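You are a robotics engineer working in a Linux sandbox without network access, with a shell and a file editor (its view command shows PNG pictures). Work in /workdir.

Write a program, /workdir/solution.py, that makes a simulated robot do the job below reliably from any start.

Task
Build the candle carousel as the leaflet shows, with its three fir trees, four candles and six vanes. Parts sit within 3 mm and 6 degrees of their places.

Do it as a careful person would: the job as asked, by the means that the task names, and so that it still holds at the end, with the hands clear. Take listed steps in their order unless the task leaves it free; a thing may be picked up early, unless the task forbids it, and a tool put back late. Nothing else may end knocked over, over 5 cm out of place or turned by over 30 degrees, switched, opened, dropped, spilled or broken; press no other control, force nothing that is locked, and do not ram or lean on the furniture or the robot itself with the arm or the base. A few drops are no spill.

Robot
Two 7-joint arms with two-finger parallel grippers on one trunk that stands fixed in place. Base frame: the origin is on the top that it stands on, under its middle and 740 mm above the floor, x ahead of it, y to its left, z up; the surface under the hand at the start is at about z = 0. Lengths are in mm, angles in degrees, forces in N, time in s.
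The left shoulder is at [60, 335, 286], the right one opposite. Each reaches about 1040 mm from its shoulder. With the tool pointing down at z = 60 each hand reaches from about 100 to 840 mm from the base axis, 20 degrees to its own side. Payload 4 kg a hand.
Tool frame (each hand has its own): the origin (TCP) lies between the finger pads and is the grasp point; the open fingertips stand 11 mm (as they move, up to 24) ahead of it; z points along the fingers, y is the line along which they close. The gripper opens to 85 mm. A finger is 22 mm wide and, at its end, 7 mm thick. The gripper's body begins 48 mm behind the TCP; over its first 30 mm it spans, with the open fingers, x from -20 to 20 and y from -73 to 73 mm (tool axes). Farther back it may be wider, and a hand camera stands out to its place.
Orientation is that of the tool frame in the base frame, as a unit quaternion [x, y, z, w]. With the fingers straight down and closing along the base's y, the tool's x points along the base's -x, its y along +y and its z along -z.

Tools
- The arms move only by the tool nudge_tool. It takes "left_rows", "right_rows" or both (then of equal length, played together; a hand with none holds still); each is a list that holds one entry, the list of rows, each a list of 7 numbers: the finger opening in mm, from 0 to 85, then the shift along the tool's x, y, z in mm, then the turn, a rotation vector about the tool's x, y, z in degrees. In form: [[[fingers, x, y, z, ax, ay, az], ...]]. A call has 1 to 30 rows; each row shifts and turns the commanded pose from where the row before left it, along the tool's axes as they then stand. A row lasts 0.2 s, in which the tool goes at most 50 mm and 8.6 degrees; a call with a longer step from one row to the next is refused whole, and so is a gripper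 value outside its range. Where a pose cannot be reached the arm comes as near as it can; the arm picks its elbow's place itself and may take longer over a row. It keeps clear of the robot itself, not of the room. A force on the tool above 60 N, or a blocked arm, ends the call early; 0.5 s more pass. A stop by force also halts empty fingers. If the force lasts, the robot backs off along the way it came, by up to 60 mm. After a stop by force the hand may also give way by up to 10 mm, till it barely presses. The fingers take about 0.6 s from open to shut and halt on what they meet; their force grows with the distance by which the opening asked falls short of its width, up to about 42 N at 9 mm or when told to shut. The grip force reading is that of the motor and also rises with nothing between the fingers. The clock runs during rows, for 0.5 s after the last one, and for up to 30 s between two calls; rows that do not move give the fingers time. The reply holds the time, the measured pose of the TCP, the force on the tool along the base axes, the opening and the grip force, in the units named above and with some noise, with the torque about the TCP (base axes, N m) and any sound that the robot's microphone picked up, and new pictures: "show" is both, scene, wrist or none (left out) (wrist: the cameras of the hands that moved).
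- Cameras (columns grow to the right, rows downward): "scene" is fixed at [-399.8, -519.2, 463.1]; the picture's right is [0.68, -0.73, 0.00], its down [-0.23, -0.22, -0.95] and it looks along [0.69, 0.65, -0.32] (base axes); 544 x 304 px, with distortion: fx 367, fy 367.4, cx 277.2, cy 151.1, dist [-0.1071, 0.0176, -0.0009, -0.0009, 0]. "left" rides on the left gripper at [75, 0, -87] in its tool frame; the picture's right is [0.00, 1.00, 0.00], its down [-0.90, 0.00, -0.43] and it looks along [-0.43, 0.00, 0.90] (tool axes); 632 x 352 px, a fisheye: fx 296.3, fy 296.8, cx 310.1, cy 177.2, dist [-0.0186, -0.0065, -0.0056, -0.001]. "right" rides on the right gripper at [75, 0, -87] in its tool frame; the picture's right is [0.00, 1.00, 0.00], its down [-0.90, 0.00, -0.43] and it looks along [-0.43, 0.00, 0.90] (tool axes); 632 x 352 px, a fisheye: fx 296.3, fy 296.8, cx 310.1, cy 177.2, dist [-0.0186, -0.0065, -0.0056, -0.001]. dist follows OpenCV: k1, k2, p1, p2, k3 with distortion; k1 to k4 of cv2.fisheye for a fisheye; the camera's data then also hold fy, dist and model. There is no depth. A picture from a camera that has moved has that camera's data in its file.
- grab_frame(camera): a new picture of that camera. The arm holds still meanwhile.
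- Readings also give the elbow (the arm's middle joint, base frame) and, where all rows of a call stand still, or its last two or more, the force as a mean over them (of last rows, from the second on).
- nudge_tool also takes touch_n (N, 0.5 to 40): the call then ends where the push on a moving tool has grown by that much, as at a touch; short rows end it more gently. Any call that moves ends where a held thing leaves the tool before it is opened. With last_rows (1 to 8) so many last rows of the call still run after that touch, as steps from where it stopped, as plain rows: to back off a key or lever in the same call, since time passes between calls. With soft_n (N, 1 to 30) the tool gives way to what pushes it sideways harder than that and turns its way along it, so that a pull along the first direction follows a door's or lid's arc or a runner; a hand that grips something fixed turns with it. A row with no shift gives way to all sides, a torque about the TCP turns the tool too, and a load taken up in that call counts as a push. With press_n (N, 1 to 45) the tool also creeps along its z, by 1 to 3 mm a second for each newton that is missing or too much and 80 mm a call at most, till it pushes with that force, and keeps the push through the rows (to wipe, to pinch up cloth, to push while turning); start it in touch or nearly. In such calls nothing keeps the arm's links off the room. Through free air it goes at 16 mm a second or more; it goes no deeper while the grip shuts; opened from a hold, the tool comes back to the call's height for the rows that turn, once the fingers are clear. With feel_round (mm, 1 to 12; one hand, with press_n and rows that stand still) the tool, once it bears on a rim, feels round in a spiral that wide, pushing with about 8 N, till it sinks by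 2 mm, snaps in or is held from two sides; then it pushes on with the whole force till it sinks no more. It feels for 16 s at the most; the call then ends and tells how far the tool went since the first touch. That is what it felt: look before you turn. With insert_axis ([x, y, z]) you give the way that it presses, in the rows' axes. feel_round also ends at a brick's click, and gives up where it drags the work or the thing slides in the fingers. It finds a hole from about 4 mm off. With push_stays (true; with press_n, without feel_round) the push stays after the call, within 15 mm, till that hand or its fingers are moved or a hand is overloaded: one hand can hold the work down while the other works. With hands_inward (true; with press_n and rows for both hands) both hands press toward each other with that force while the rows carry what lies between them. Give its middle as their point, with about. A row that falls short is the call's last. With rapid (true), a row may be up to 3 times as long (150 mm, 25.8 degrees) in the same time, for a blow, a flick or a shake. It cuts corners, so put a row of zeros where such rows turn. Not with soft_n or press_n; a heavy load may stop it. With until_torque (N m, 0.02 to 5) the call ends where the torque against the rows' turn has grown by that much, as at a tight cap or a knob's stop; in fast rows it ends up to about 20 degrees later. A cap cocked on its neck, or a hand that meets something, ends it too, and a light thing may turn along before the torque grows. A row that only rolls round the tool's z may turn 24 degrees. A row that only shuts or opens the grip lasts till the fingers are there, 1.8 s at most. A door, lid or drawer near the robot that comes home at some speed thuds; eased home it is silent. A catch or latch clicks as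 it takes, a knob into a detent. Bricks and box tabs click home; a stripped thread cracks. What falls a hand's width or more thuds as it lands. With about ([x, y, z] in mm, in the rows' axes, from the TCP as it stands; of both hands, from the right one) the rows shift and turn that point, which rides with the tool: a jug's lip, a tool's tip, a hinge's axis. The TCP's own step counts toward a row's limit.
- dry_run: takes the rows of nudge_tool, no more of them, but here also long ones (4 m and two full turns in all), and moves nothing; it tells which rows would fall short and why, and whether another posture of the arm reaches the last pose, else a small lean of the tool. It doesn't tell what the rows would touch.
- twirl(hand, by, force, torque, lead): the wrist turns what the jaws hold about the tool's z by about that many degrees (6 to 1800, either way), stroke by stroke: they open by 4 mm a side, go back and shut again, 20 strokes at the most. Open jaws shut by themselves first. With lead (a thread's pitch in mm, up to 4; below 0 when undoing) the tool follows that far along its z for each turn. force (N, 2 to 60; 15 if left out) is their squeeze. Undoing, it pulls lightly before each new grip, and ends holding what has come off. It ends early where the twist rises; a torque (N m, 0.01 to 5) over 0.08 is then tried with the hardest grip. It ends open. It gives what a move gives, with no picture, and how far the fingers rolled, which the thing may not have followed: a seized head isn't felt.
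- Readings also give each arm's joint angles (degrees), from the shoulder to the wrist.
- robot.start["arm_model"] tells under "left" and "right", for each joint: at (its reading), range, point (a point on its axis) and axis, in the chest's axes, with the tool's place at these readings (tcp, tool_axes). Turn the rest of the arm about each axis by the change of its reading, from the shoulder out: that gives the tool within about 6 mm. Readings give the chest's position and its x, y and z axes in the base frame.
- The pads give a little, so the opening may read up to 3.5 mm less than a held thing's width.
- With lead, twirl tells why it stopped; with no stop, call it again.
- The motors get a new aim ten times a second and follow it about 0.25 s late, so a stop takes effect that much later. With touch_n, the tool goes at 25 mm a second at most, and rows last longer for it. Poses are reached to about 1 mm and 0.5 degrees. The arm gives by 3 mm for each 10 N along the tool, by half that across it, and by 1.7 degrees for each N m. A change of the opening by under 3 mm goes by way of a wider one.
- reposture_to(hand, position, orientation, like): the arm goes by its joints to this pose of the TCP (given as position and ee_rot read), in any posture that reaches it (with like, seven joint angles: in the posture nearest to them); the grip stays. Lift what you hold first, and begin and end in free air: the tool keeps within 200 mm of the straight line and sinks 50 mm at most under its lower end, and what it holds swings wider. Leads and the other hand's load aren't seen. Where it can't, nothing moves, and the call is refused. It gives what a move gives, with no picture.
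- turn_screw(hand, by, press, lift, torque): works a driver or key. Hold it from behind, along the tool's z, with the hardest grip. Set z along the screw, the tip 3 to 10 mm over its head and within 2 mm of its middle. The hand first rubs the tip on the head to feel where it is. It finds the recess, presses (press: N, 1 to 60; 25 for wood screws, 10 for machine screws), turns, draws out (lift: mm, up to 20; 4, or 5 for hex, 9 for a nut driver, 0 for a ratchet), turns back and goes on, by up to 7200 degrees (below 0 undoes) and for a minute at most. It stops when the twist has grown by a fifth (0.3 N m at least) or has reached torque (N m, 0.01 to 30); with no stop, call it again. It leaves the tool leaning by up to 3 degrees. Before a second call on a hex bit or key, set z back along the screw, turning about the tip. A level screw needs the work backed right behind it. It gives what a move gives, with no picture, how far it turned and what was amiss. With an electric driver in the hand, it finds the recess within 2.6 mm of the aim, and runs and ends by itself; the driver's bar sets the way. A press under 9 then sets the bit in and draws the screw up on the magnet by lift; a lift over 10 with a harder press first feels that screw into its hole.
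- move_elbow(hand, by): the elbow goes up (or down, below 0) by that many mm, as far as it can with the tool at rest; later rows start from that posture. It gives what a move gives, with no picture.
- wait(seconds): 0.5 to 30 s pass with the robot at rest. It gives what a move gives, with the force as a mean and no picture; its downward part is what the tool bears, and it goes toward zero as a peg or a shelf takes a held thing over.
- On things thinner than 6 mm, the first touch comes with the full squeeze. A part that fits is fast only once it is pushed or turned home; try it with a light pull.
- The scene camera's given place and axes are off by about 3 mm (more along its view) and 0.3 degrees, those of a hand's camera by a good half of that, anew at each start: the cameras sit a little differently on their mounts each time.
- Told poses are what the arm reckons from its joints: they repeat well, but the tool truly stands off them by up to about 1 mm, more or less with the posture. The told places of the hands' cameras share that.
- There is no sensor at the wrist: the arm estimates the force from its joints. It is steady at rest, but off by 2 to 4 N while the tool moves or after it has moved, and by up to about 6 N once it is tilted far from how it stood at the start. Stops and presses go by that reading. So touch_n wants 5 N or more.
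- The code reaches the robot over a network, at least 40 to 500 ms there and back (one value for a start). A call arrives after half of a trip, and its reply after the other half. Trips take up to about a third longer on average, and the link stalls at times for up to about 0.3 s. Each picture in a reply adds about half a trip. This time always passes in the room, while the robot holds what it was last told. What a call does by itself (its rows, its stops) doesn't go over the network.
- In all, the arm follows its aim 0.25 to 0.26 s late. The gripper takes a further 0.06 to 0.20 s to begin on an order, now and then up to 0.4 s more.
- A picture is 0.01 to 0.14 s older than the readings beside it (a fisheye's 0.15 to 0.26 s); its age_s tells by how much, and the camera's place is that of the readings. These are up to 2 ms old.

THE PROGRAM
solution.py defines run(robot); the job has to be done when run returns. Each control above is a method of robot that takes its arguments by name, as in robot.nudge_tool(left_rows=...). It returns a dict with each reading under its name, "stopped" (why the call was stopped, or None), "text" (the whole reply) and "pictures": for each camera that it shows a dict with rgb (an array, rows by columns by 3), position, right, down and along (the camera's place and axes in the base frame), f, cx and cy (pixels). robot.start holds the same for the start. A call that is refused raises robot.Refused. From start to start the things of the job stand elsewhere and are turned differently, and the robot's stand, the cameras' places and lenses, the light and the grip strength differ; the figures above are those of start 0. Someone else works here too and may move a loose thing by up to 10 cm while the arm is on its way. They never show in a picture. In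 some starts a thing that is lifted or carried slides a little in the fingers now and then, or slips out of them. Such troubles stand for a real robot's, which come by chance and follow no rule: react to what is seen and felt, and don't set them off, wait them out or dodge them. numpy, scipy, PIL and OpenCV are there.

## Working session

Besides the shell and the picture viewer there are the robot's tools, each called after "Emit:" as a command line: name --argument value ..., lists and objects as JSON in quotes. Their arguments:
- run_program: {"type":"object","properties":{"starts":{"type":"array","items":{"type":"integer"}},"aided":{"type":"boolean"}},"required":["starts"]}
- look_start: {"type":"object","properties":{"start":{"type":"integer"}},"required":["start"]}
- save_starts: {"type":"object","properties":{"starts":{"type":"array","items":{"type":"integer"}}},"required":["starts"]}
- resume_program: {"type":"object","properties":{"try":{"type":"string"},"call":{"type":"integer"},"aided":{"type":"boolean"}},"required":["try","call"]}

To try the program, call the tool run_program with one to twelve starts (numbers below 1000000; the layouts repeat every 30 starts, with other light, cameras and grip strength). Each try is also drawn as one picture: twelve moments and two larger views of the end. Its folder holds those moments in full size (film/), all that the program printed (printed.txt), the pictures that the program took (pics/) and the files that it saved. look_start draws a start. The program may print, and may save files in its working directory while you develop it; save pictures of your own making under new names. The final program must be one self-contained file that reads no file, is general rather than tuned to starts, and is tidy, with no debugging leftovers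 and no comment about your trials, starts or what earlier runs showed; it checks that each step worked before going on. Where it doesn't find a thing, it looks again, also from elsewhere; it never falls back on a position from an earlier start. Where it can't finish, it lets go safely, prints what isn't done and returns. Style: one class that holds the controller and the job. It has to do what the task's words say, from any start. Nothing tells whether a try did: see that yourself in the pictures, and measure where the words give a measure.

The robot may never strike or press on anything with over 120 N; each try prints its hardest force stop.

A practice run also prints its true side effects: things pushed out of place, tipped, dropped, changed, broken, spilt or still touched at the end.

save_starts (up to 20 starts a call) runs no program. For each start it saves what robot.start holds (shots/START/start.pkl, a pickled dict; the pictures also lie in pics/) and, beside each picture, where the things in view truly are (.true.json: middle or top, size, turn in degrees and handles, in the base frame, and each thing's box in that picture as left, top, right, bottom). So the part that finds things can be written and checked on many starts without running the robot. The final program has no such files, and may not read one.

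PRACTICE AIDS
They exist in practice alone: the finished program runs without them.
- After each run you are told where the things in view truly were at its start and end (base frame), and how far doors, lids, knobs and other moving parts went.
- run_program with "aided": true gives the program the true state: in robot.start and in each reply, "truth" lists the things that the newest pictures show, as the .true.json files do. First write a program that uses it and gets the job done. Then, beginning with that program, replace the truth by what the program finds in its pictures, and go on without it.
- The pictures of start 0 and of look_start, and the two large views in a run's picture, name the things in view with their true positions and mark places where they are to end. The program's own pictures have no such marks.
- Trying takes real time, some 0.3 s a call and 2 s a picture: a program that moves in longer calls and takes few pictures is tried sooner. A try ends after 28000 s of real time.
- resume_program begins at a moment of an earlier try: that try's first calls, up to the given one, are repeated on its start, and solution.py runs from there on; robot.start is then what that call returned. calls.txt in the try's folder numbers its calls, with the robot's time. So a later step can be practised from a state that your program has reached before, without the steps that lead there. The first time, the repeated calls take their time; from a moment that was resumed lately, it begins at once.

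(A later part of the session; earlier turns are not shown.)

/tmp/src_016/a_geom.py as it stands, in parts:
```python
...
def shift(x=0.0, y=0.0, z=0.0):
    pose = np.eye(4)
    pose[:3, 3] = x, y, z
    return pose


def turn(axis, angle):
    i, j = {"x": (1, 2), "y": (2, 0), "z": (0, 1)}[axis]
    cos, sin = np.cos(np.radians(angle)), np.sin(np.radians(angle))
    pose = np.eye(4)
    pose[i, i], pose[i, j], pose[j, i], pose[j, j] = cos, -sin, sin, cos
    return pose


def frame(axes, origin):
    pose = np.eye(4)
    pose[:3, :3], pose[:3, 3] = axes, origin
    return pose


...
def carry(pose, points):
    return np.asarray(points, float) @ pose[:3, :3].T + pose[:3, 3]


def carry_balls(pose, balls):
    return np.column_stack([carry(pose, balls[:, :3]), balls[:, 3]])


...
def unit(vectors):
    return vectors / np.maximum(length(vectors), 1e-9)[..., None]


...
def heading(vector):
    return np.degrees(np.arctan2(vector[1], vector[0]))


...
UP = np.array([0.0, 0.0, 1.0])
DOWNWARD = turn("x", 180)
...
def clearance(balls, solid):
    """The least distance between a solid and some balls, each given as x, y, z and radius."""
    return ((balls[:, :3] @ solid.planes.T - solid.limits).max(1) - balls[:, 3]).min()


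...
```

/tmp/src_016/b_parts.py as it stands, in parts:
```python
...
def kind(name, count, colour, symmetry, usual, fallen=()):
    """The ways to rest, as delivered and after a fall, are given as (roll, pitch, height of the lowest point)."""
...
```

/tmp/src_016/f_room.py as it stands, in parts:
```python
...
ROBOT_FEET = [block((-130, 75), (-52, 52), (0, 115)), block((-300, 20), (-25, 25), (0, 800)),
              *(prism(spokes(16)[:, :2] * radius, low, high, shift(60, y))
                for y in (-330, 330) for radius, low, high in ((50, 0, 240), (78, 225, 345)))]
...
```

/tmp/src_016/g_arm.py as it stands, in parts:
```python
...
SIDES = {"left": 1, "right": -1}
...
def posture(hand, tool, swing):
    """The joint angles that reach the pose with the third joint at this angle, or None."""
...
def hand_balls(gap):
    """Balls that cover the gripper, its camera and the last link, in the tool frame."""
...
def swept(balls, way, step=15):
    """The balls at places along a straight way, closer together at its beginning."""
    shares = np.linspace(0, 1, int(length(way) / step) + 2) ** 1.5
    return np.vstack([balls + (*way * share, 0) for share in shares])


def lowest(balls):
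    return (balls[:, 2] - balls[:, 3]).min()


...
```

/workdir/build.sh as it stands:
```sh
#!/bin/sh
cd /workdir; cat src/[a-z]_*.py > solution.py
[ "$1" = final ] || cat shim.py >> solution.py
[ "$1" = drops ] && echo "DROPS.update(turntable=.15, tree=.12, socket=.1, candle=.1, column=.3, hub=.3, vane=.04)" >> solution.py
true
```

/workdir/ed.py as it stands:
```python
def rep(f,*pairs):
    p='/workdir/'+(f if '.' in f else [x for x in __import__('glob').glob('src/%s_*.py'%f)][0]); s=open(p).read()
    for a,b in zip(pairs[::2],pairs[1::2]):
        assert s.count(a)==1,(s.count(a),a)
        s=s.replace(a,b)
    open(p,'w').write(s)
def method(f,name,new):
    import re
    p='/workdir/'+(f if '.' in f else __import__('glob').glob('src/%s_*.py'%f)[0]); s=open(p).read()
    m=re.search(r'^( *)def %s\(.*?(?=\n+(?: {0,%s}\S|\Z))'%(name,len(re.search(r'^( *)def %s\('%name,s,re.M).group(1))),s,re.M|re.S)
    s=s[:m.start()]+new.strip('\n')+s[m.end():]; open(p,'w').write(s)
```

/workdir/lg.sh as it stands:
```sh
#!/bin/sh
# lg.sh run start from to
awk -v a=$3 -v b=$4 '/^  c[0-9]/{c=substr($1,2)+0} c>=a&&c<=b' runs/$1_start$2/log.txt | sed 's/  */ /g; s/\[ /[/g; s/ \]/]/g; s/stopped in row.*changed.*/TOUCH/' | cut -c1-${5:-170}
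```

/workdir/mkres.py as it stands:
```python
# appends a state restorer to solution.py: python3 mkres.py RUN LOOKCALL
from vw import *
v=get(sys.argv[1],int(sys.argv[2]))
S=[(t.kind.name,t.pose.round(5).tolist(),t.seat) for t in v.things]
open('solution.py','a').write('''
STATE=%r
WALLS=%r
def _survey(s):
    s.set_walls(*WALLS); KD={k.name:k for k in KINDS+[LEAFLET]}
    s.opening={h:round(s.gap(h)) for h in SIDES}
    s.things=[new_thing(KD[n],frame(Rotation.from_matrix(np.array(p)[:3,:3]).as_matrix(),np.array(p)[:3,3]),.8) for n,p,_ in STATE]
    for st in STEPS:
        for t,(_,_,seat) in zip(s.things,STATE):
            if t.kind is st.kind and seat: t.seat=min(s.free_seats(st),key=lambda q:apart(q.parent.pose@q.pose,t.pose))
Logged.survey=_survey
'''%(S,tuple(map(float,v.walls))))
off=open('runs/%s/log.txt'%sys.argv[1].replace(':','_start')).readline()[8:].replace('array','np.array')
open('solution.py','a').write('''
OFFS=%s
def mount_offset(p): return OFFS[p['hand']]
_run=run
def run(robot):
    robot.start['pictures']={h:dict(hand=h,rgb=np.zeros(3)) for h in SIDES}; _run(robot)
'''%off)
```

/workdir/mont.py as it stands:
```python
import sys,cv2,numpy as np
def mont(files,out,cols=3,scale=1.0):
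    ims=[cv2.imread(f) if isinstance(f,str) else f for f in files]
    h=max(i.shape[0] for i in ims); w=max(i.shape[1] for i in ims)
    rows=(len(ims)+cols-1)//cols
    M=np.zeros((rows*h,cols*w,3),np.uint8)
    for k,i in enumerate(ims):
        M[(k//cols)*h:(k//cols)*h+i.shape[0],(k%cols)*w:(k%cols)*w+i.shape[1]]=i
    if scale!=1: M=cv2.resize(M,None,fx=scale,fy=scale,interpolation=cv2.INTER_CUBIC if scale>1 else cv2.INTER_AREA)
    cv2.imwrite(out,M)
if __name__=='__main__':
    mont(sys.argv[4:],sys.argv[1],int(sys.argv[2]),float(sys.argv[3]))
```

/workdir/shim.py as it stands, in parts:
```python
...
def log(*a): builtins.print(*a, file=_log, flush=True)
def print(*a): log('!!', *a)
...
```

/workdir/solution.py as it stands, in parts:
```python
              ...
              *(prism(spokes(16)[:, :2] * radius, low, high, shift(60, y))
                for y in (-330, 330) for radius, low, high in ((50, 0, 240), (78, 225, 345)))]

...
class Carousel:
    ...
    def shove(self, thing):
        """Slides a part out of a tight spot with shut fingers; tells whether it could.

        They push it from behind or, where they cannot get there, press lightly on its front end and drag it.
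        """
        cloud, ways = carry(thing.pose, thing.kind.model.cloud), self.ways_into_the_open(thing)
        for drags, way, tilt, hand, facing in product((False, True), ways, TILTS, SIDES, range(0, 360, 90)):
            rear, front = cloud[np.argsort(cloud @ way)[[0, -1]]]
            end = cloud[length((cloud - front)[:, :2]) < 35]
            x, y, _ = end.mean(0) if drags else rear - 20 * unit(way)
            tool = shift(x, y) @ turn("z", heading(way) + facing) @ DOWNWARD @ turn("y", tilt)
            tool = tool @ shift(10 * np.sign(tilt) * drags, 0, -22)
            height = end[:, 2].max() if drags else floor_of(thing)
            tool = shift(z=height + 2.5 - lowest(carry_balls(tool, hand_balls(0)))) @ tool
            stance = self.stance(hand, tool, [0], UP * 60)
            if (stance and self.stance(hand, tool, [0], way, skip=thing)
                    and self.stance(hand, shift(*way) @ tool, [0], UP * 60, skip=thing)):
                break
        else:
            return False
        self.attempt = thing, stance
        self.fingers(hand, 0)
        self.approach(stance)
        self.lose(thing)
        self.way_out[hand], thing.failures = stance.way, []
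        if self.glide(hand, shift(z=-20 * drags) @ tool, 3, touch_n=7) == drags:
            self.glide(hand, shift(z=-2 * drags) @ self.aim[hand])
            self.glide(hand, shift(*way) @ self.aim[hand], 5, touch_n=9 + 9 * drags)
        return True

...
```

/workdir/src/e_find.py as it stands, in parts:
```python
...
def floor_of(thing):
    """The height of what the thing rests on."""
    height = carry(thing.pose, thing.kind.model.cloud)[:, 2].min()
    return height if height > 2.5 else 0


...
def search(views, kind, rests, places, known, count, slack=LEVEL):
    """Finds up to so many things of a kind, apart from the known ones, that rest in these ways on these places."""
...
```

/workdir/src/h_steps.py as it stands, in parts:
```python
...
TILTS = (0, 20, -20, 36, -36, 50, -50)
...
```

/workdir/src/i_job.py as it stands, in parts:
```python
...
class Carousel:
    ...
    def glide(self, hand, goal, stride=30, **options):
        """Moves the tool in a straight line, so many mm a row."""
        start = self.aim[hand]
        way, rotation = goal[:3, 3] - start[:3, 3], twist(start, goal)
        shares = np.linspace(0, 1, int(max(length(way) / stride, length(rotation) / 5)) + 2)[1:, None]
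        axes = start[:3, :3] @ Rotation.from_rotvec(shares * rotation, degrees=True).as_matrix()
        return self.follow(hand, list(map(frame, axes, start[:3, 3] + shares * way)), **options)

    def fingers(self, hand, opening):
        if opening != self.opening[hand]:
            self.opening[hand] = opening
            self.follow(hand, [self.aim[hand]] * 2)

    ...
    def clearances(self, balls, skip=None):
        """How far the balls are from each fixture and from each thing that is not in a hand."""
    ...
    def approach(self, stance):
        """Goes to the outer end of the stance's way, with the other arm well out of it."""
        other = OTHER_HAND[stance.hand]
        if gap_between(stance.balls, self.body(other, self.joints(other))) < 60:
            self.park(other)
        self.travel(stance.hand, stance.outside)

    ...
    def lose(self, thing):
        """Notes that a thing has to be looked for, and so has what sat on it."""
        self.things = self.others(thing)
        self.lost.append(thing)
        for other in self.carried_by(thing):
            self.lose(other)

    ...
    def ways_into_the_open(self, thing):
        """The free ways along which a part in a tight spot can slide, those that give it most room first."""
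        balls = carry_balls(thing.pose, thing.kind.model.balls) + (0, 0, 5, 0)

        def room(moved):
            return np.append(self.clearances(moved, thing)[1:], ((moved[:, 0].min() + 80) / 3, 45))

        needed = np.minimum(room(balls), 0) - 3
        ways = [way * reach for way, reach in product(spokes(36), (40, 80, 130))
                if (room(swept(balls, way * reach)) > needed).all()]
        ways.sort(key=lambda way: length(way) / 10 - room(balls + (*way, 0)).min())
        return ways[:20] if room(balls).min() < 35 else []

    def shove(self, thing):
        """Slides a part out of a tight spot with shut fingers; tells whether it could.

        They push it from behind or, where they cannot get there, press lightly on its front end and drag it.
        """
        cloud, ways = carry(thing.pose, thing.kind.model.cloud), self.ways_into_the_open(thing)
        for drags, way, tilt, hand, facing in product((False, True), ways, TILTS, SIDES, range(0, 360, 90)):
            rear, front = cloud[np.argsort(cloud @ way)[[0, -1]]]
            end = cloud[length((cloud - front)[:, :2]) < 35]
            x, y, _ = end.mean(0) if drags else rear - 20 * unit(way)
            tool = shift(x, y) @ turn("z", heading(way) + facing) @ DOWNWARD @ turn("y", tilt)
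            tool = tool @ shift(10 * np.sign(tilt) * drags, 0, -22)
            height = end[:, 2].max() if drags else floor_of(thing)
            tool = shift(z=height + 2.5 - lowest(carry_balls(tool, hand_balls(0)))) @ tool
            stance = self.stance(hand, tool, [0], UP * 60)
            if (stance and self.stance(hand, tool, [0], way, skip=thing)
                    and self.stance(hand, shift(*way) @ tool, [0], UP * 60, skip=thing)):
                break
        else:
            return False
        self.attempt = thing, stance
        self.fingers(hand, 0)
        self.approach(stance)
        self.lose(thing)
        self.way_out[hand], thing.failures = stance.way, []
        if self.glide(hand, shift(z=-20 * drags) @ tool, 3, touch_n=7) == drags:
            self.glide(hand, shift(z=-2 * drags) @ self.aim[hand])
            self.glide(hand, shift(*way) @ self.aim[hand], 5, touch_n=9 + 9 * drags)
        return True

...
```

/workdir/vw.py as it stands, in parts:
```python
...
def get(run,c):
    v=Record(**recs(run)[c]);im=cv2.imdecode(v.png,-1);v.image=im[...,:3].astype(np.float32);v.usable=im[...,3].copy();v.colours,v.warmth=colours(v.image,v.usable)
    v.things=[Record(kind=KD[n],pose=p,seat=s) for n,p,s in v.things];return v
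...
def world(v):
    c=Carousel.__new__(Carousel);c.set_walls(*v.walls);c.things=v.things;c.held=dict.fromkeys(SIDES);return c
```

```bash
cd /workdir; sh lg.sh 019 145 0 12 170; grep -av '^  c' runs/019_start145/log.txt | sed 's/  */ /g' | cut -c1-190
```

```text
offsets {'left': array([0.7, -2.6, -0.8]), 'right': array([1.1, -1.2, -1.5])}
!! nopick vane [80.9 327.1 28.4] [53.8 -0. 162.3]
 c1 1509s l gl [348.3 10.8 300.6] err [-0.1 0.3 -0.5] F [-1. -1.2 0.6] gap 0.0 
 c2 1510s l rep [281.3 85. 300.6] err [-0.3 0.1 0.1] F [-2.2 -1.4 -0.1] gap 0.0 
 c3 1512s l rep [329.2 199.9 224.6] err [-0.1 0.2 0.1] F [-2. 0.1 -0.5] gap 0.0 
 c4 1515s l rep [311.8 317.4 161.7] err [-0.4 -0.3 0.1] F [-0.3 -1.2 -1.6] gap 0.0 
 c5 1517s l rep [239.9 402.9 115.] err [-0.4 0.6 -0.4] F [0.2 0.6 -0.5] gap 0.0 
 c6 1519s l rep [140.4 433.8 87.] err [-0.1 0.6 -0.4] F [0.4 0.6 -0.8] gap 0.0 
 c7 1524s l gl {'touch_n': 7} [140.4 433.8 27.] err [0.6 0.1 0.] F [-0.3 -0.2 -0.6] gap 0.0 
 c8 1525s l gl [140.4 433.8 27.] err [0.7 0.1 0.2] F [-0.5 0.2 -1.] gap 0.0 
 c9 1531s l gl {'touch_n': 9} [163. 305.7 27.] err [0.9 1.1 -0.5] F [0.6 1.4 -0.7] gap 0.0 
!! SHOVE vane [80.9 327.1 28.4] [53.8 -0. 162.3] True cpu 1
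 c10 1533s l gl [163. 305.7 87.] err [0.5 1. 0.5] F [0.5 -0.1 -1.2] gap 0.0 
SEEK vane [80.9 327.1 28.4] [53.8 -0. 162.3]
 c11 1535s r rep [535.9 -337. 301.3] err [0.2 0.1 0.5] F [-1. -1.3 -0.5] gap 18.7 
 c12 1538s r rep [556.6 -337. 496.3] err [0.3 0. 0.4] F [-1.1 -0.6 0.9] gap 18.7 
offsets {'left': array([ 0.7, -2.6, -0.8]), 'right': array([ 1.1, -1.2, -1.5])}
!! nopick vane [ 80.9 327.1 28.4] [ 53.8 -0. 162.3]
!! SHOVE vane [ 80.9 327.1 28.4] [ 53.8 -0. 162.3] True cpu 1
SEEK vane [ 80.9 327.1 28.4] [ 53.8 -0. 162.3]
SEEK got 0.23 [ 68.3 347.6 28.2] [-41.7 -0. 162.3] cpu 23
!! nopick vane [ 68.3 347.6 28.2] [-41.7 -0. 162.3]
!! SHOVE vane [ 68.3 347.6 28.2] [-41.7 -0. 162.3] True cpu 0
SEEK vane [ 68.3 347.6 28.2] [-41.7 -0. 162.3]
SEEK got 0.82 [ 96.4 445.7 28.3] [-49.4 -0. 162.3] cpu 12
PICK vane [ 96.4 445.7 28.3] left grip 135 [116.7 420.6 28.5] [ 110.6 -46.9 -153.6] cost 5.7 cpu 0.4
!! refused it found no way there; nothing moved [ 31.1 22.9 -0.9 124.2 19.4 69.1 -152.1] [ 11.1 41.3 0. 141.6 25.1 49.6 -159. ] [ 0.4 -15. 0.3 69.9 0.2 62.1 -0.2]
!! Setback: the left hand did not get to its goal: 
PICK vane [ 96.4 445.7 28.3] left grip 143 [116.7 420.6 28.5] [-69.4 46.9 153.6] cost 6.1 cpu 0.4
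!! refused it found no way there; nothing moved [ 10.2 40.8 2.6 140.1 26.4 50.3 -35.9] [ 11.1 41.3 0. 141.6 25.1 49.6 21. ] [ 0.4 -15. 0.3 69.9 0.2 62.2 -0.2]
 locate vane merit 0.61 [ 96.3 445.4 28.4] [-49.1 0. 162.3] d [-0.1 -0.3 0.1] [ 0. 0.1 -0.3]
!! Setback: the left hand did not get hold of the vane
!! Setback: the left hand did not get to its goal: 
SEEK vane [ 96.3 445.4 28.4] [-49.1 0. 162.3]
SEEK got 0.79 [ 96.4 445.4 28.5] [-49.4 0. 162.3] cpu 10
PICK vane [ 96.4 445.4 28.5] left grip 135 [116.7 420.3 28.5] [ 110.7 -46.9 -153.6] cost 5.2 cpu 0.5
!! refused it found no way there; nothing moved [ 19.7 26.6 -2.3 132.5 23. 62.2 -152.3] [ 11.1 41.3 0. 141.6 25. 49.6 -158.9] [ 0.4 -15. 0.3 69.9 0.2 62.1 -0.2]
 locate vane merit 0.84 [ 96.8 446.4 28.4] [-49.9 0. 162.3] d [ 0.4 1.1 -0.1] [ 0. -0.2 0.5]
!! Setback: the left hand did not get to its goal: 
!! Setback: the left hand did not get to its goal: 
PICK vane [ 96.8 446.4 28.4] left grip 143 [116.9 421.2 28.5] [-69.8 46.9 153.6] cost 5.7 cpu 0.4
!! refused it found no way there; nothing moved [ 18.6 33.6 2.2 142.3 13.2 44.8 -50. ] [ 20.1 30.3 0. 142.6 8.6 43. 1.8] [ 0.4 -15. 0.3 69.9 0.2 62.2 -0.2]
 drift 25 [ 17.2 33.3 -0.3 142.2 13.9 45. -44.8] [ 20.1 30.3 0. 142.6 8.6 43. 1.8]
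!! Setback: the left hand did not get to its goal: 
PICK vane [ 96.8 446.4 28.4] left grip 135 [116.9 421.2 28.5] [ 110.2 -46.9 -153.6] cost 5.4 cpu 0.4
!! refused it found no way there; nothing moved [ 16. 37.2 2.8 142. 18.4 46.7 -99.4] [ 11.3 41.3 0. 141.8 25.3 49.4 -159.1] [ 0.4 -15. 0.3 69.9 0.2 62.2 -0.2]
 drift 43 [ 19. 38.2 6.9 142.3 18.1 46.1 -111.3] [ 11.3 41.3 0. 141.8 25.3 49.4 -159.1]
!! Setback: the left hand did not get to its goal: 
PICK vane [ 96.8 446.4 28.4] left grip 143 [116.9 421.2 28.5] [-69.8 46.9 153.6] cost 5.7 cpu 0.4
!! refused it found no way there; nothing moved [ 11. 40.2 2.7 140.3 25.2 49.6 -22.2] [ 11.3 41.3 0. 141.8 25.3 49.4 20.9] [ 0.4 -15. 0.3 69.9 0.2 62.2 -0.2]
 locate vane merit 0.76 [ 96.3 445.8 27.9] [-49.4 0. 162.3] d [-0.5 -0.6 -0.5] [ 0. 0.2 -0.5]
!! Setback: the left hand did not get to its goal: 
 grip vane merit 0.87 at [-19.1 -0.8 23. ] d [ 1.3 0.2 -1.8] [-1.4 0.8 2. ]
MEET left ['[ 478.7 -138.8 84.5] [-80.3 -27.5 155.4]', '[ 490.2 -177.1 143.9] [-164.5 29.4 157.9]'] cpu 4.0
 grip vane merit 0.77 at [-19.5 -0.5 22.4] d [-0.4 0.3 -0.6] [ 1. -2.2 -1.3]
 grip vane merit 0.91 at [51.3 17.4 84.3] d [ 0.8 -0.1 0.1] [-0.2 -0.1 -0.5]
MEET right ['[ 451.1 -197.4 123.4] [ 22.5 -13.9 -149.8]', '[ 497.2 -130.4 96.9] [ 45.9 25. 157.7]'] cpu 4.2
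 grip vane merit 0.95 at [51.4 17.3 84.5] d [ 0.1 -0. 0.2] [ 0.3 -0. 0.2]
 grip vane merit 0.76 at [12.2 0.1 42. ] d [0.2 0.1 0. ] [-0.1 -0.6 -0.3]
PUT vane left [419.3 14.3 225.7] [ 152.8 -0.6 -179.9] cost 3.5
 grip vane merit 0.71 at [12.3 0.1 42.4] d [0.1 0. 0.3] [-0.1 -0.2 -0.1]
 locate hub merit 0.72 [383.2 32.9 175.6] [-27. 0. -0.] d [ 0.6 -0.1 -0.2] [-0. 0. -0.1]
 LOWERED vane height -0.6 calls 3 off [-0. -0.]
 locate vane merit 0.82 [407.5 20.6 180.5] [-26.9 0. -0. ] d [-1.2 0.7 -1.6] [0. 0. 0.1]
INSPECT
 locate turntable merit 0.58 [381.9 33.2 32.5] [59.4 -0. -0. ] d [-0.1 -0.7 0.6] [-0. -0. 0.]
 locate tree merit 0.61 [338.9 34.4 36.3] [119.4 0. -0. ] d [ 0. 0.2 -0.2] [-0. 0. -0.]
 locate tree merit 0.58 [405. 70.8 37. ] [-0.6 0. -0. ] d [0.4 0.2 0.5] [-0. 0. 0.]
 locate candle merit 0.56 [449.7 96.8 23.2] [-32.3 0. -0. ] d [-0.1 -0.9 -0.9] [-0. 0. -0.]
 locate candle merit 0.80 [318.2 100.9 23.8] [87.7 0. 0. ] d [ 0.8 -1.3 -0.2] [ 0. 0. -0.]
 locate candle merit 0.53 [314.3 -28.8 24.3] [27.7 -0. 0. ] d [ 1.2 -1.8 -0.1] [ 0. -0. 0.]
 locate hub merit 0.60 [382.4 32.9 176.3] [-27. 0. -0.] d [-0.8 -0. 0.8] [-0. 0. 0.]
 locate vane merit 0.70 [358.4 17.4 183.7] [-147. 0. -0.] d [-0. 0.1 0.9] [-0. 0. -0.]
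 locate vane merit 0.73 [383.5 4.7 183.3] [-86.7 0. -0. ] d [-0.2 -0.6 2.3] [-0. 0. -0.]
 locate vane merit 0.66 [380.2 60.5 182.7] [92.1 0. 0. ] d [-1.3 -0.2 -0.6] [0. 0. 0.]
 locate vane merit 0.71 [405.6 48.8 183.5] [32.4 0. 0. ] d [-0.1 0.8 2.8] [-0. 0. 0.]
 locate vane merit 0.69 [357.1 44.8 181.9] [152.2 -0. 0. ] d [-0.9 -0.9 0.6] [0. 0. 0.]
 locate vane merit 0.66 [407.1 20.1 182.2] [-26.9 0. -0. ] d [ 0.3 -0.4 0.9] [ 0. 0. -0.]
!! inspected: least 0.53 candle, highest 1.1 socket vanes [183.7 183.3 182.7 183.5 181.9 182.2]
!! The carousel is built.
END 2055 s sim, 466 s real, 213 calls
```

```bash
cd /workdir && grep -a -B6 'SHOVE vane \[ 68' runs/019_start145/log.txt | sed 's/  */ /g' | cut -c1-150; grep -a -B2 'Setback' runs/019_start145/log.txt | grep -a '^  c' | sed 's/  */ /g' | cut -c1-150; cat > t47.py <<'E'
from vw import *
v=get('017:145',689);c=world(v)
for e in ([110.6,-46.9,-153.6],[-69.4,46.9,153.6]):
  for z in (28.5,60,98.5):
    T=frame(Rotation.from_euler('ZYX',e,degrees=True).as_matrix(),[116.7,420.6,z]);B=carry_balls(T,hand_balls(26));r=c.clearances(B)
    print(e,z,[(i,round(r[i])) for i in np.flatnonzero(r<60).tolist() if i<13],posture('left',T,0))
E
python3 t47.py
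```

```text
 c67 1698s r rep [504.3 64.7 424.4] err [-0.1 -0.5 -0.1] F [-0.8 -1.9 0. ] gap 0.0 
 c68 1700s r rep [344.6 208.5 252.9] err [ 0.7 -0.7 0.6] F [-1.1 0. 0. ] gap 0.0 
 c69 1702s r rep [128.1 244.5 87.9] err [ 0. -0.2 0.3] F [-0.3 0.7 -0.6] gap 0.0 
 c70 1707s r gl {'touch_n': 7} [128.1 244.5 27.9] err [ 1. -0.3 -0. ] F [ 0.3 -1.2 -0.6] gap 0.0 
 c71 1708s r gl [128.1 244.5 27.9] err [ 1. -0.4 -0. ] F [ 0.6 -1.2 -0.4] gap 0.0 
 c72 1714s r gl {'touch_n': 9} [150.6 372.5 27.9] err [ 0.3 -1.6 2.4] F [ 0.5 -3.3 5.3] gap 0.0 
!! SHOVE vane [ 68.3 347.6 28.2] [-41.7 -0. 162.3] True cpu 0
 c90 1758s l rep [116.7 420.6 98.5] err [133.1 -97.9 69.4] F [-1. 0.3 0.6] gap 26.5 
 c91 1760s l gl [116.7 420.6 98.5] err [ 5.9 -4.6 3.1] F [ 0.3 1.2 -0.5] gap 26.5 
 c98 1775s l gl [116.8 420.5 98.5] err [ 2.4 3. -0.2] F [ 1.6 1.5 -1. ] gap 26.5 
 c99 1779s l gl {'touch_n': 9} [116.8 420.5 28.5] err [ 6.7 10.7 14. ] F [0.4 0.2 0.5] gap 26.5 stopped in row the force on the tool changed b 
 c100 1780s l gl [123.5 431.2 112.5] err [ -4. -7.1 -30. ] F [-0.2 1.7 -1.9] gap 26.5 
 c120 1827s l gl [116.9 421.2 98.5] err [ 5.3 -3.1 2.6] F [ 0.5 0.8 -0.9] gap 26.5 
 c121 1828s l gl {'touch_n': 9} [116.9 421.2 28.5] err [ 5.5 -3.4 67. ] F [-0.2 2.5 -0.3] gap 26.5 
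 c122 1829s l gl [122.4 417.8 165.5] err [ -0.7 -0.1 -67.9] F [-0.2 1.9 -0.7] gap 26.5 
 c127 1840s l gl [138.2 334.9 87. ] err [-4.8 25. 2. ] F [-0.3 1.3 -0.8] gap 0.0 
 c130 1846s l gl [116.9 421.2 98.5] err [ 6.2 -21.8 -4.2] F [-1.2 0.8 -1. ] gap 0.0 
 c140 1867s l gl [119.8 426. 28.6] err [-0.1 0. 0.3] F [-0.7 1.3 0.4] gap 12.4 
 c141 1868s l gl [119.8 426. 98.6] err [ -1.3 -2.2 -41.3] F [-0.5 -0.6 -1.9] gap 12.4 
[110.6, -46.9, -153.6] 28.5 [(0, 2), (11, 4), (12, 44)] [  11.12   56.27    0.    140.04   31.76   37.79 -168.18]
[110.6, -46.9, -153.6] 60 [(0, 33), (11, 4), (12, 27)] [  11.12   49.7     0.    141.17   28.51   42.51 -163.94]
[110.6, -46.9, -153.6] 98.5 [(11, 4), (12, 27)] [  11.12   41.35    0.    141.63   25.08   49.55 -159.01]
[-69.4, 46.9, 153.6] 28.5 [(0, 2), (11, 4)] [ 11.12  56.27   0.   140.04  31.76  37.79  11.82]
[-69.4, 46.9, 153.6] 60 [(0, 33), (11, 4)] [ 11.12  49.7    0.   141.17  28.51  42.51  16.06]
[-69.4, 46.9, 153.6] 98.5 [(11, 4), (12, 34)] [ 11.12  41.35   0.   141.63  25.08  49.55  20.99]
```

```bash
cd /workdir && cat > t48.py <<'E'
from vw import *
import re
A=lambda s:np.array(s.split(),float)
out=[]
for f in sorted(glob.glob('runs/01[0-9]*/log.txt')):
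    t=open(f).read()
    for m in re.finditer(r'PICK (\w+) \[.*?\] (\w+) grip \d+ \[(.*?)\] \[(.*?)\] cost (\S+)',t):
        T=frame(Rotation.from_euler('ZYX',A(m[4]),degrees=True).as_matrix(),A(m[3]));B=swept(carry_balls(T,hand_balls(26 if m[1]=='vane' else 44)),UP*70)
        r=[clearance(B,s) for s in ROBOT_FEET]
        rest=t[m.end():];rest=rest[:re.search(r'PICK| grip |END',rest).start()]
        if min(r)<22: out.append((int(np.argmin(r)),round(min(r)),f[5:-8],m[1],m[2],m[5],rest.count('refused'),re.findall('Setback: (.*)',rest)))
for o in sorted(out): print(*o)
E
python3 t48.py
```

```text
0 2 010_start32 socket left 3.1 0 []
0 2 013_start51 socket left 2.9 0 []
0 3 012_start36 socket left 2.7 0 ['the socket is not where it should be']
0 4 010_start36 socket left 2.9 0 []
0 5 010_start40 vane right 5.2 0 []
0 5 017_start98 vane left 4.1 0 []
0 6 014_start46 socket right 1.8 0 ['the socket left the right hand']
0 6 016_start68 vane left 3.4 0 []
0 6 017_start100 vane right 4.6 0 []
0 7 013_start49 tree right 2.5 0 []
0 7 015_start87 socket left 2.0 0 []
0 7 017_start98 vane left 3.8 0 []
0 8 010_start38 vane left 3.7 0 []
0 9 014_start57 socket left 1.9 0 []
0 12 014_start53 candle left 1.7 0 []
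0 13 010_start34 socket right 0.9 0 []
0 13 010_start36 socket right 2.3 0 []
0 13 012_start34 socket left 0.9 0 []
0 13 015_start83 candle left 1.9 0 []
0 13 016_start67 candle left 0.7 0 []
0 14 017_start81 socket left 0.8 0 []
0 15 013_start47 socket left 1.1 0 []
0 15 017_start94 socket right 0.8 0 []
0 16 010_start37 candle left 0.5 0 []
0 16 012_start45 socket right 0.6 0 []
0 17 016_start118 socket right 0.7 0 []
0 18 013_start47 socket left 2.7 0 []
0 18 014_start53 candle left 0.4 0 []
0 18 015_start60 candle left 0.5 0 []
0 18 016_start64 socket right 0.8 0 []
0 19 015_start88 socket left 0.7 0 []
0 19 017_start90 candle left 0.4 0 []
0 20 014_start59 hub left 2.1 0 ['the hub is not where it should be']
0 20 015_start65 tree left 0.3 0 []
0 21 015_start80 socket left 0.8 0 []
0 22 016_start62 socket left 0.8 0 []
2 13 014_start59 socket right 2.0 0 []
2 13 016_start119 socket left 4.2 0 []
2 13 017_start149 socket left 4.3 0 []
2 14 015_start89 socket right 1.9 0 []
2 15 014_start59 socket right 1.4 0 ['there is no free way for the right hand']
3 7 014_start53 socket left 3.3 0 []
3 8 015_start83 socket left 4.1 0 []
4 3 012_start41 vane left 4.0 0 ['the left hand did not get to its goal: ', 'the left hand did not get to its goal: ']
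4 3 012_start41 vane left 4.0 0 ['there is no free way for the left hand']
4 3 012_start41 vane left 4.0 0 ['there is no free way for the left hand']
4 4 019_start145 vane left 5.2 1 ['the left hand did not get to its goal: ', 'the left hand did not get to its goal: ']
4 4 019_start145 vane left 5.4 1 ['the left hand did not get to its goal: ']
4 4 019_start145 vane left 5.7 1 ['the left hand did not get to its goal: ']
4 4 019_start145 vane left 5.7 1 ['the left hand did not get to its goal: ']
4 4 019_start145 vane left 5.7 1 ['the left hand did not get to its goal: ']
4 4 019_start145 vane left 6.1 1 ['the left hand did not get hold of the vane', 'the left hand did not get to its goal: ']
4 5 012_start41 vane left 3.1 0 ['the left hand did not get to its goal: ', 'the left hand did not get to its goal: ']
4 5 015_start85 vane left 5.6 0 ['there is no free way for the left hand']
4 5 015_start85 vane left 5.6 0 ['there is no free way for the right hand']
4 6 012_start41 vane left 3.1 0 ['the left hand did not get to its goal: ']
4 6 012_start41 vane left 3.2 0 ['the left hand did not get to its goal: ', 'the left hand did not get to its goal: ']
4 6 012_start41 vane left 3.4 0 ['the left hand did not get to its goal: ', 'the left hand did not get to its goal: ']
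4 6 016_start115 vane left 5.8 0 ['the left hand did not get to its goal: ', 'the left hand did not get to its goal: ']
4 6 016_start115 vane left 5.9 1 []
4 6 017_start71 vane left 4.0 0 []
4 8 012_start41 vane left 2.8 0 ['the left hand did not get to its goal: ']
4 8 012_start41 vane left 3.7 0 ['the left hand did not get hold of the vane']
4 8 012_start41 vane right 4.7 0 ['the right hand did not get to its goal: ']
4 8 014_start55 vane right 6.5 1 ['the right hand did not get to its goal: ', 'the right hand did not get to its goal: ']
4 9 015_start85 vane right 10.0 0 ['the right hand did not get to its goal: ']
4 9 015_start85 vane right 9.8 1 ['the right hand did not get to its goal: ']
4 11 012_start41 vane left 2.3 0 ['the left hand did not get hold of the vane']
4 14 013_start41 vane left 2.6 0 []
4 16 017_start91 vane left 3.5 0 []
5 2 012_start33 vane right 6.1 0 []
5 6 015_start85 vane right 10.4 1 ['the right hand did not get to its goal: ']
5 7 010_start31 vane right 6.0 0 []
5 7 015_start85 vane right 10.3 1 ['the right hand did not get to its goal: ']
5 8 014_start55 vane right 6.7 1 []
5 11 015_start85 vane right 11.1 0 []
5 11 015_start88 vane right 5.0 0 []
5 13 015_start83 vane right 4.2 0 []
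5 16 012_start33 vane right 4.1 0 ['the right hand did not get to its goal: ']
5 16 014_start57 vane right 3.5 0 []
5 16 015_start69 vane right 4.6 0 []
5 16 015_start87 vane right 3.7 0 []
5 17 013_start41 vane left 5.9 0 ['the vane left the left hand', 'the right hand did not get to its goal: stopped (left hand): the held thing left the tool; the commanded pose is now the measured one']
5 18 013_start51 column left 0.8 0 []
5 18 015_start65 vane left 2.6 0 []
5 19 016_start112 vane left 2.6 0 []
5 19 017_start81 column left 0.8 0 []
5 20 015_start89 vane right 3.8 0 []
5 20 017_start149 vane right 5.3 0 []
5 21 014_start54 column left 0.9 0 ['the column left the left hand']
5 21 016_start119 vane right 5.2 0 []
```

```bash
cd /workdir && python3 - <<'E'
from ed import *
rep('f','((50, 0, 240)','((59, 0, 240)')
E
./build.sh; python3 mkres.py 017:145 689; sed -i 's/product((False, True), ways, TILTS/product((True, False), ways, TILTS/' solution.py
```

```text
(no output)
```

Emit:
resume_program --try "017_start145" --call 690

```text
start 145: the program ran to its end; ended at 3634 s after 657 calls; force stops 0; side effects: none; picture: runs/020_start145/film.png
truly, at the start (base frame, mm): carousel base middle [383.0, 33.0, 112.0], turned -92.0 degrees; carousel turntable middle [445.0, -212.0, 17.0], turned 102.0 degrees; wooden fir tree middle [589.0, -300.0, 35.0], turned 87.0 degrees; wooden fir tree middle [574.0, -243.0, 35.0], turned 159.0 degrees; wooden fir tree middle [410.0, -334.0, 35.0], turned -169.0 degrees; brass candle socket middle [159.0, 100.0, 15.0], turned -1.0 degrees; small red candle middle [281.0, -157.0, 47.0], turned -94.0 degrees; brass candle socket middle [173.0, 26.0, 15.0], turned -35.0 degrees; small red candle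 middle [278.0, -207.0, 47.0], turned -94.0 degrees; brass candle socket middle [181.0, -37.0, 15.0], turned 38.0 degrees; small red candle middle [275.0, -256.0, 47.0], turned -94.0 degrees; brass candle socket middle [697.0, -339.0, 15.0], turned -69.0 degrees; small red candle middle [272.0, -306.0, 47.0], turned -94.0 degrees; turned column middle [651.0, 311.0, 55.0], turned -104.0 degrees; fan hub middle [479.0, 220.0, 21.0], turned -169.0 degrees; fan vane middle [325.0, 512.0, 11.0], turned 94.0 degrees
truly, at the end (base frame, mm): carousel base middle [383.0, 33.0, 112.0], turned -92.0 degrees; carousel turntable middle [383.0, 34.0, 49.0], turned 179.0 degrees; wooden fir tree middle [404.0, -4.0, 71.0], turned 6.0 degrees; wooden fir tree middle [340.0, 35.0, 71.0], turned -49.0 degrees; brass candle socket middle [320.0, 101.0, 31.0], turned 112.0 degrees; brass candle socket middle [446.0, -34.0, 31.0], turned -9.0 degrees; small red candle middle [319.0, 101.0, 63.0], turned 6.0 degrees; brass candle socket middle [315.0, -29.0, 31.0], turned -9.0 degrees; turned column middle [382.0, 33.0, 121.0], turned -100.0 degrees; fan hub middle [383.0, 33.0, 197.0], turned 153.0 degrees; fan vane middle [379.0, 110.0, 198.0], turned 93.0 degrees; fan vane middle [448.0, 76.0, 198.0], turned 33.0 degrees; fan vane middle [118.0, 366.0, 13.0], turned 57.0 degrees; fan vane middle [314.0, 68.0, 198.0], turned 153.0 degrees; fan vane middle [318.0, -9.0, 198.0], turned -147.0 degrees; fan vane middle [387.0, -44.0, 198.0], turned -87.0 degrees
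```

```bash
cd /workdir; sh lg.sh 020 145 0 12 170; grep -av '^  c\|^ locate\|^ grip' runs/020_start145/log.txt | sed 's/  */ /g' | cut -c1-190
```

```text
offsets {'left': array([0.7, -2.6, -0.8]), 'right': array([1.1, -1.2, -1.5])}
!! nopick vane [80.9 327.1 28.4] [53.8 -0. 162.3]
 c1 1508s l gl [348.3 10.8 300.6] err [-0.1 0.3 -0.5] F [-1. -1.1 0.5] gap 0.0 
 c2 1510s l rep [275. 92.4 314.8] err [-0.2 0.3 -0.5] F [-2. -1. -1.] gap 0.0 
 c3 1512s l rep [200.8 174.1 300.6] err [-0.5 0.1 -0.3] F [-2. -0.2 -0.3] gap 0.0 
 c4 1514s l rep [221.6 222.9 203.4] err [-0.1 0.3 -0.2] F [-0.3 -0.2 -2.3] gap 0.0 
 c5 1516s l rep [200.9 300.8 130.3] err [0.2 -0.1 -0.2] F [-1.4 0.5 0.] gap 0.0 
 c6 1519s l rep [148.1 388.3 100.1] err [-0.2 -0.1 -0.1] F [-0.3 1.5 -1.7] gap 0.0 
 c7 1525s l gl {'touch_n': 7} [148.1 388.3 20.1] err [-0.1 0.1 8.3] F [-0.5 2. 0.1] gap 0.0 TOUCH
 c8 1526s l gl [148.1 388.3 26.4] err [0.1 -0.3 1.6] F [0.6 1. 5.8] gap 0.0 
 c9 1532s l gl {'touch_n': 18} [231.8 487.6 28.] err [-0.2 0.4 -2.2] F [-1. 1.7 -1.7] gap 0.0 
!! SHOVE vane [80.9 327.1 28.4] [53.8 -0. 162.3] True cpu 1
 c10 1534s l gl [231.6 488. 85.8] err [0.4 -0.5 -0.4] F [0.1 1.7 -0.6] gap 0.0 
SEEK vane [80.9 327.1 28.4] [53.8 -0. 162.3]
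 c11 1536s r rep [535.9 -337. 301.3] err [0.6 -0.1 0.6] F [-1. -1.3 -0.3] gap 18.7 
 c12 1538s r rep [556.6 -337. 496.3] err [0.5 -0.3 0.4] F [-0.7 -0.5 1.1] gap 18.7 
offsets {'left': array([ 0.7, -2.6, -0.8]), 'right': array([ 1.1, -1.2, -1.5])}
!! nopick vane [ 80.9 327.1 28.4] [ 53.8 -0. 162.3]
!! SHOVE vane [ 80.9 327.1 28.4] [ 53.8 -0. 162.3] True cpu 1
SEEK vane [ 80.9 327.1 28.4] [ 53.8 -0. 162.3]
SEEK got 0.49 [ 81.5 326.7 28.7] [ 54.2 -0. 162.3] cpu 12
!! nopick vane [ 81.5 326.7 28.7] [ 54.2 -0. 162.3]
!! SHOVE vane [ 81.5 326.7 28.7] [ 54.2 -0. 162.3] True cpu 0
SEEK vane [ 81.5 326.7 28.7] [ 54.2 -0. 162.3]
SEEK got 0.50 [ 81.5 326.7 28.7] [ 54.2 -0. 162.3] cpu 10
!! nopick vane [ 81.5 326.7 28.7] [ 54.2 -0. 162.3]
!! SHOVE vane [ 81.5 326.7 28.7] [ 54.2 -0. 162.3] True cpu 0
SEEK vane [ 81.5 326.7 28.7] [ 54.2 -0. 162.3]
SEEK got 0.51 [ 81.8 327. 28.7] [ 54.3 -0. 162.3] cpu 10
!! nopick vane [ 81.8 327. 28.7] [ 54.3 -0. 162.3]
!! SHOVE vane [ 81.8 327. 28.7] [ 54.3 -0. 162.3] True cpu 0
SEEK vane [ 81.8 327. 28.7] [ 54.3 -0. 162.3]
SEEK got 0.52 [ 82.3 326.9 28.5] [ 54.6 -0. 162.3] cpu 10
!! nopick vane [ 82.3 326.9 28.5] [ 54.6 -0. 162.3]
!! SHOVE vane [ 82.3 326.9 28.5] [ 54.6 -0. 162.3] True cpu 0
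SEEK vane [ 82.3 326.9 28.5] [ 54.6 -0. 162.3]
SEEK got 0.50 [ 82.8 326.8 28.7] [ 54.7 -0. 162.3] cpu 11
!! nopick vane [ 82.8 326.8 28.7] [ 54.7 -0. 162.3]
!! SHOVE vane [ 82.8 326.8 28.7] [ 54.7 -0. 162.3] True cpu 0
SEEK vane [ 82.8 326.8 28.7] [ 54.7 -0. 162.3]
SEEK got 0.53 [ 82.8 326.9 28.8] [ 54.8 -0. 162.3] cpu 11
!! nopick vane [ 82.8 326.9 28.8] [ 54.8 -0. 162.3]
!! SHOVE vane [ 82.8 326.9 28.8] [ 54.8 -0. 162.3] True cpu 0
SEEK vane [ 82.8 326.9 28.8] [ 54.8 -0. 162.3]
SEEK got 0.52 [ 83.3 327. 28.3] [ 54.9 -0. 162.3] cpu 10
!! nopick vane [ 83.3 327. 28.3] [ 54.9 -0. 162.3]
!! SHOVE vane [ 83.3 327. 28.3] [ 54.9 -0. 162.3] True cpu 0
SEEK vane [ 83.3 327. 28.3] [ 54.9 -0. 162.3]
SEEK got 0.52 [ 83.3 327.1 28.6] [ 55. -0. 162.3] cpu 10
!! nopick vane [ 83.3 327.1 28.6] [ 55. -0. 162.3]
!! SHOVE vane [ 83.3 327.1 28.6] [ 55. -0. 162.3] True cpu 0
SEEK vane [ 83.3 327.1 28.6] [ 55. -0. 162.3]
SEEK got 0.53 [ 83.3 327.3 28.7] [ 55. -0. 162.3] cpu 9
!! nopick vane [ 83.3 327.3 28.7] [ 55. -0. 162.3]
!! SHOVE vane [ 83.3 327.3 28.7] [ 55. -0. 162.3] True cpu 0
SEEK vane [ 83.3 327.3 28.7] [ 55. -0. 162.3]
SEEK got 0.52 [ 83.7 326.9 28.5] [ 55.5 -0. 162.3] cpu 9
!! nopick vane [ 83.7 326.9 28.5] [ 55.5 -0. 162.3]
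!! SHOVE vane [ 83.7 326.9 28.5] [ 55.5 -0. 162.3] True cpu 0
SEEK vane [ 83.7 326.9 28.5] [ 55.5 -0. 162.3]
SEEK got 0.53 [ 83.7 327.4 28.5] [ 55.3 -0. 162.3] cpu 10
!! nopick vane [ 83.7 327.4 28.5] [ 55.3 -0. 162.3]
!! SHOVE vane [ 83.7 327.4 28.5] [ 55.3 -0. 162.3] True cpu 0
SEEK vane [ 83.7 327.4 28.5] [ 55.3 -0. 162.3]
SEEK got 0.53 [ 84.1 327.1 28.4] [ 55.6 -0. 162.3] cpu 10
!! nopick vane [ 84.1 327.1 28.4] [ 55.6 -0. 162.3]
!! SHOVE vane [ 84.1 327.1 28.4] [ 55.6 -0. 162.3] True cpu 0
SEEK vane [ 84.1 327.1 28.4] [ 55.6 -0. 162.3]
SEEK got 0.53 [ 84.1 327.6 28.4] [ 55.6 -0. 162.3] cpu 11
!! nopick vane [ 84.1 327.6 28.4] [ 55.6 -0. 162.3]
!! SHOVE vane [ 84.1 327.6 28.4] [ 55.6 -0. 162.3] True cpu 0
SEEK vane [ 84.1 327.6 28.4] [ 55.6 -0. 162.3]
SEEK got 0.54 [ 84.7 327.5 28.5] [ 55.7 -0. 162.3] cpu 10
!! nopick vane [ 84.7 327.5 28.5] [ 55.7 -0. 162.3]
!! SHOVE vane [ 84.7 327.5 28.5] [ 55.7 -0. 162.3] True cpu 0
SEEK vane [ 84.7 327.5 28.5] [ 55.7 -0. 162.3]
SEEK got 0.53 [ 84.9 327.5 28.7] [ 55.9 -0. 162.3] cpu 11
!! nopick vane [ 84.9 327.5 28.7] [ 55.9 -0. 162.3]
!! SHOVE vane [ 84.9 327.5 28.7] [ 55.9 -0. 162.3] True cpu 0
SEEK vane [ 84.9 327.5 28.7] [ 55.9 -0. 162.3]
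SEEK got 0.55 [ 85.1 327.5 28.8] [ 56.1 -0. 162.3] cpu 10
!! nopick vane [ 85.1 327.5 28.8] [ 56.1 -0. 162.3]
!! SHOVE vane [ 85.1 327.5 28.8] [ 56.1 -0. 162.3] True cpu 0
SEEK vane [ 85.1 327.5 28.8] [ 56.1 -0. 162.3]
SEEK got 0.54 [ 85.2 327.6 28.8] [ 56.2 -0. 162.3] cpu 11
!! nopick vane [ 85.2 327.6 28.8] [ 56.2 -0. 162.3]
!! SHOVE vane [ 85.2 327.6 28.8] [ 56.2 -0. 162.3] True cpu 0
SEEK vane [ 85.2 327.6 28.8] [ 56.2 -0. 162.3]
SEEK got 0.54 [ 85.5 328.2 28.8] [ 55.9 -0. 162.3] cpu 11
!! nopick vane [ 85.5 328.2 28.8] [ 55.9 -0. 162.3]
!! SHOVE vane [ 85.5 328.2 28.8] [ 55.9 -0. 162.3] True cpu 0
SEEK vane [ 85.5 328.2 28.8] [ 55.9 -0. 162.3]
SEEK got 0.55 [ 85.6 327.6 28.5] [ 56.4 -0. 162.3] cpu 11
!! nopick vane [ 85.6 327.6 28.5] [ 56.4 -0. 162.3]
!! SHOVE vane [ 85.6 327.6 28.5] [ 56.4 -0. 162.3] True cpu 0
SEEK vane [ 85.6 327.6 28.5] [ 56.4 -0. 162.3]
SEEK got 0.55 [ 86.1 327.6 28.8] [ 56.6 -0. 162.3] cpu 11
!! nopick vane [ 86.1 327.6 28.8] [ 56.6 -0. 162.3]
!! SHOVE vane [ 86.1 327.6 28.8] [ 56.6 -0. 162.3] True cpu 0
SEEK vane [ 86.1 327.6 28.8] [ 56.6 -0. 162.3]
SEEK got 0.56 [ 86.2 327.6 28.5] [ 56.7 -0. 162.3] cpu 11
!! nopick vane [ 86.2 327.6 28.5] [ 56.7 -0. 162.3]
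!! SHOVE vane [ 86.2 327.6 28.5] [ 56.7 -0. 162.3] True cpu 0
SEEK vane [ 86.2 327.6 28.5] [ 56.7 -0. 162.3]
SEEK got 0.55 [ 86.1 328.1 28.3] [ 56.5 -0. 162.3] cpu 12
!! nopick vane [ 86.1 328.1 28.3] [ 56.5 -0. 162.3]
!! SHOVE vane [ 86.1 328.1 28.3] [ 56.5 -0. 162.3] True cpu 0
SEEK vane [ 86.1 328.1 28.3] [ 56.5 -0. 162.3]
SEEK got 0.56 [ 86.3 328. 28.6] [ 56.7 -0. 162.3] cpu 11
!! nopick vane [ 86.3 328. 28.6] [ 56.7 -0. 162.3]
!! SHOVE vane [ 86.3 328. 28.6] [ 56.7 -0. 162.3] True cpu 0
SEEK vane [ 86.3 328. 28.6] [ 56.7 -0. 162.3]
SEEK got 0.57 [ 86.9 327.9 28.6] [ 57.1 -0. 162.3] cpu 11
!! Not done: 1 x vane not in place.
END 3634 s sim, 1600 s real, 657 calls
```

```bash
cd /workdir && python3 - <<'E'
from ed import *
method('i','shove','''
    def shove(self, thing):
        """Pushes a part that lies in a tight spot out into the open with shut fingers; tells whether it could."""
        cloud = carry(thing.pose, thing.kind.model.cloud)
        for way, tilt, hand, facing in product(self.ways_into_the_open(thing), TILTS, SIDES, range(0, 360, 90)):
            behind = cloud[(cloud @ way).argmin()] - 20 * unit(way)
            tool = shift(*behind) @ turn("z", heading(way) + facing) @ DOWNWARD @ turn("y", tilt) @ shift(z=-20)
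            tool = shift(z=floor_of(thing) + 2.5 - lowest(carry_balls(tool, hand_balls(0)))) @ tool
            stance = self.stance(hand, tool, [0], UP * 60)
            if (stance and self.stance(hand, tool, [0], way, skip=thing)
                    and self.stance(hand, shift(*way) @ tool, [0], UP * 60, skip=thing)):
                self.attempt = thing, stance
                self.fingers(hand, 0)
                self.approach(stance)
                self.lose(thing)
                self.way_out[hand], thing.failures = stance.way, []
                if not self.glide(hand, tool, 5, touch_n=9):
                    self.glide(hand, shift(*way) @ tool, 5, touch_n=9)
                return True
        return False
''')
rep('i','return ways[:20] if','return ways[:30] if')
E
./build.sh; python3 mkres.py 017:145 689
```

```text
(no output)
```

Emit:
resume_program --try "017_start145" --call 690

```text
start 145: the program ran to its end; ended at 3172 s after 607 calls; force stops 0; side effects: none; picture: runs/021_start145/film.png
truly, at the start (base frame, mm): carousel base middle [383.0, 33.0, 112.0], turned -92.0 degrees; carousel turntable middle [445.0, -212.0, 17.0], turned 102.0 degrees; wooden fir tree middle [589.0, -300.0, 35.0], turned 87.0 degrees; wooden fir tree middle [574.0, -243.0, 35.0], turned 159.0 degrees; wooden fir tree middle [410.0, -334.0, 35.0], turned -169.0 degrees; brass candle socket middle [159.0, 100.0, 15.0], turned -1.0 degrees; small red candle middle [281.0, -157.0, 47.0], turned -94.0 degrees; brass candle socket middle [173.0, 26.0, 15.0], turned -35.0 degrees; small red candle middle [278.0, -207.0, 47.0], turned -94.0 degrees; brass candle socket middle [181.0, -37.0, 15.0], turned 38.0 degrees; small red candle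 middle [275.0, -256.0, 47.0], turned -94.0 degrees; brass candle socket middle [697.0, -339.0, 15.0], turned -69.0 degrees; small red candle middle [272.0, -306.0, 47.0], turned -94.0 degrees; turned column middle [651.0, 311.0, 55.0], turned -104.0 degrees; fan hub middle [479.0, 220.0, 21.0], turned -169.0 degrees; fan vane middle [325.0, 512.0, 11.0], turned 94.0 degrees
truly, at the end (base frame, mm): carousel base middle [383.0, 33.0, 112.0], turned -92.0 degrees; carousel turntable middle [383.0, 34.0, 49.0], turned 179.0 degrees; wooden fir tree middle [404.0, -4.0, 71.0], turned 6.0 degrees; wooden fir tree middle [340.0, 35.0, 71.0], turned -49.0 degrees; small red candle middle [319.0, 101.0, 63.0], turned 6.0 degrees; brass candle socket middle [315.0, -29.0, 31.0], turned -9.0 degrees; small red candle middle [451.0, 97.0, 63.0], turned -126.0 degrees; turned column middle [382.0, 33.0, 121.0], turned -100.0 degrees; fan hub middle [383.0, 33.0, 197.0], turned 153.0 degrees; fan vane middle [379.0, 110.0, 198.0], turned 93.0 degrees; fan vane middle [448.0, 76.0, 198.0], turned 33.0 degrees; fan vane middle [79.0, 324.0, 13.0], turned -36.0 degrees; fan vane middle [314.0, 68.0, 198.0], turned 153.0 degrees; fan vane middle [318.0, -9.0, 198.0], turned -147.0 degrees; fan vane middle [387.0, -44.0, 198.0], turned -87.0 degrees
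```

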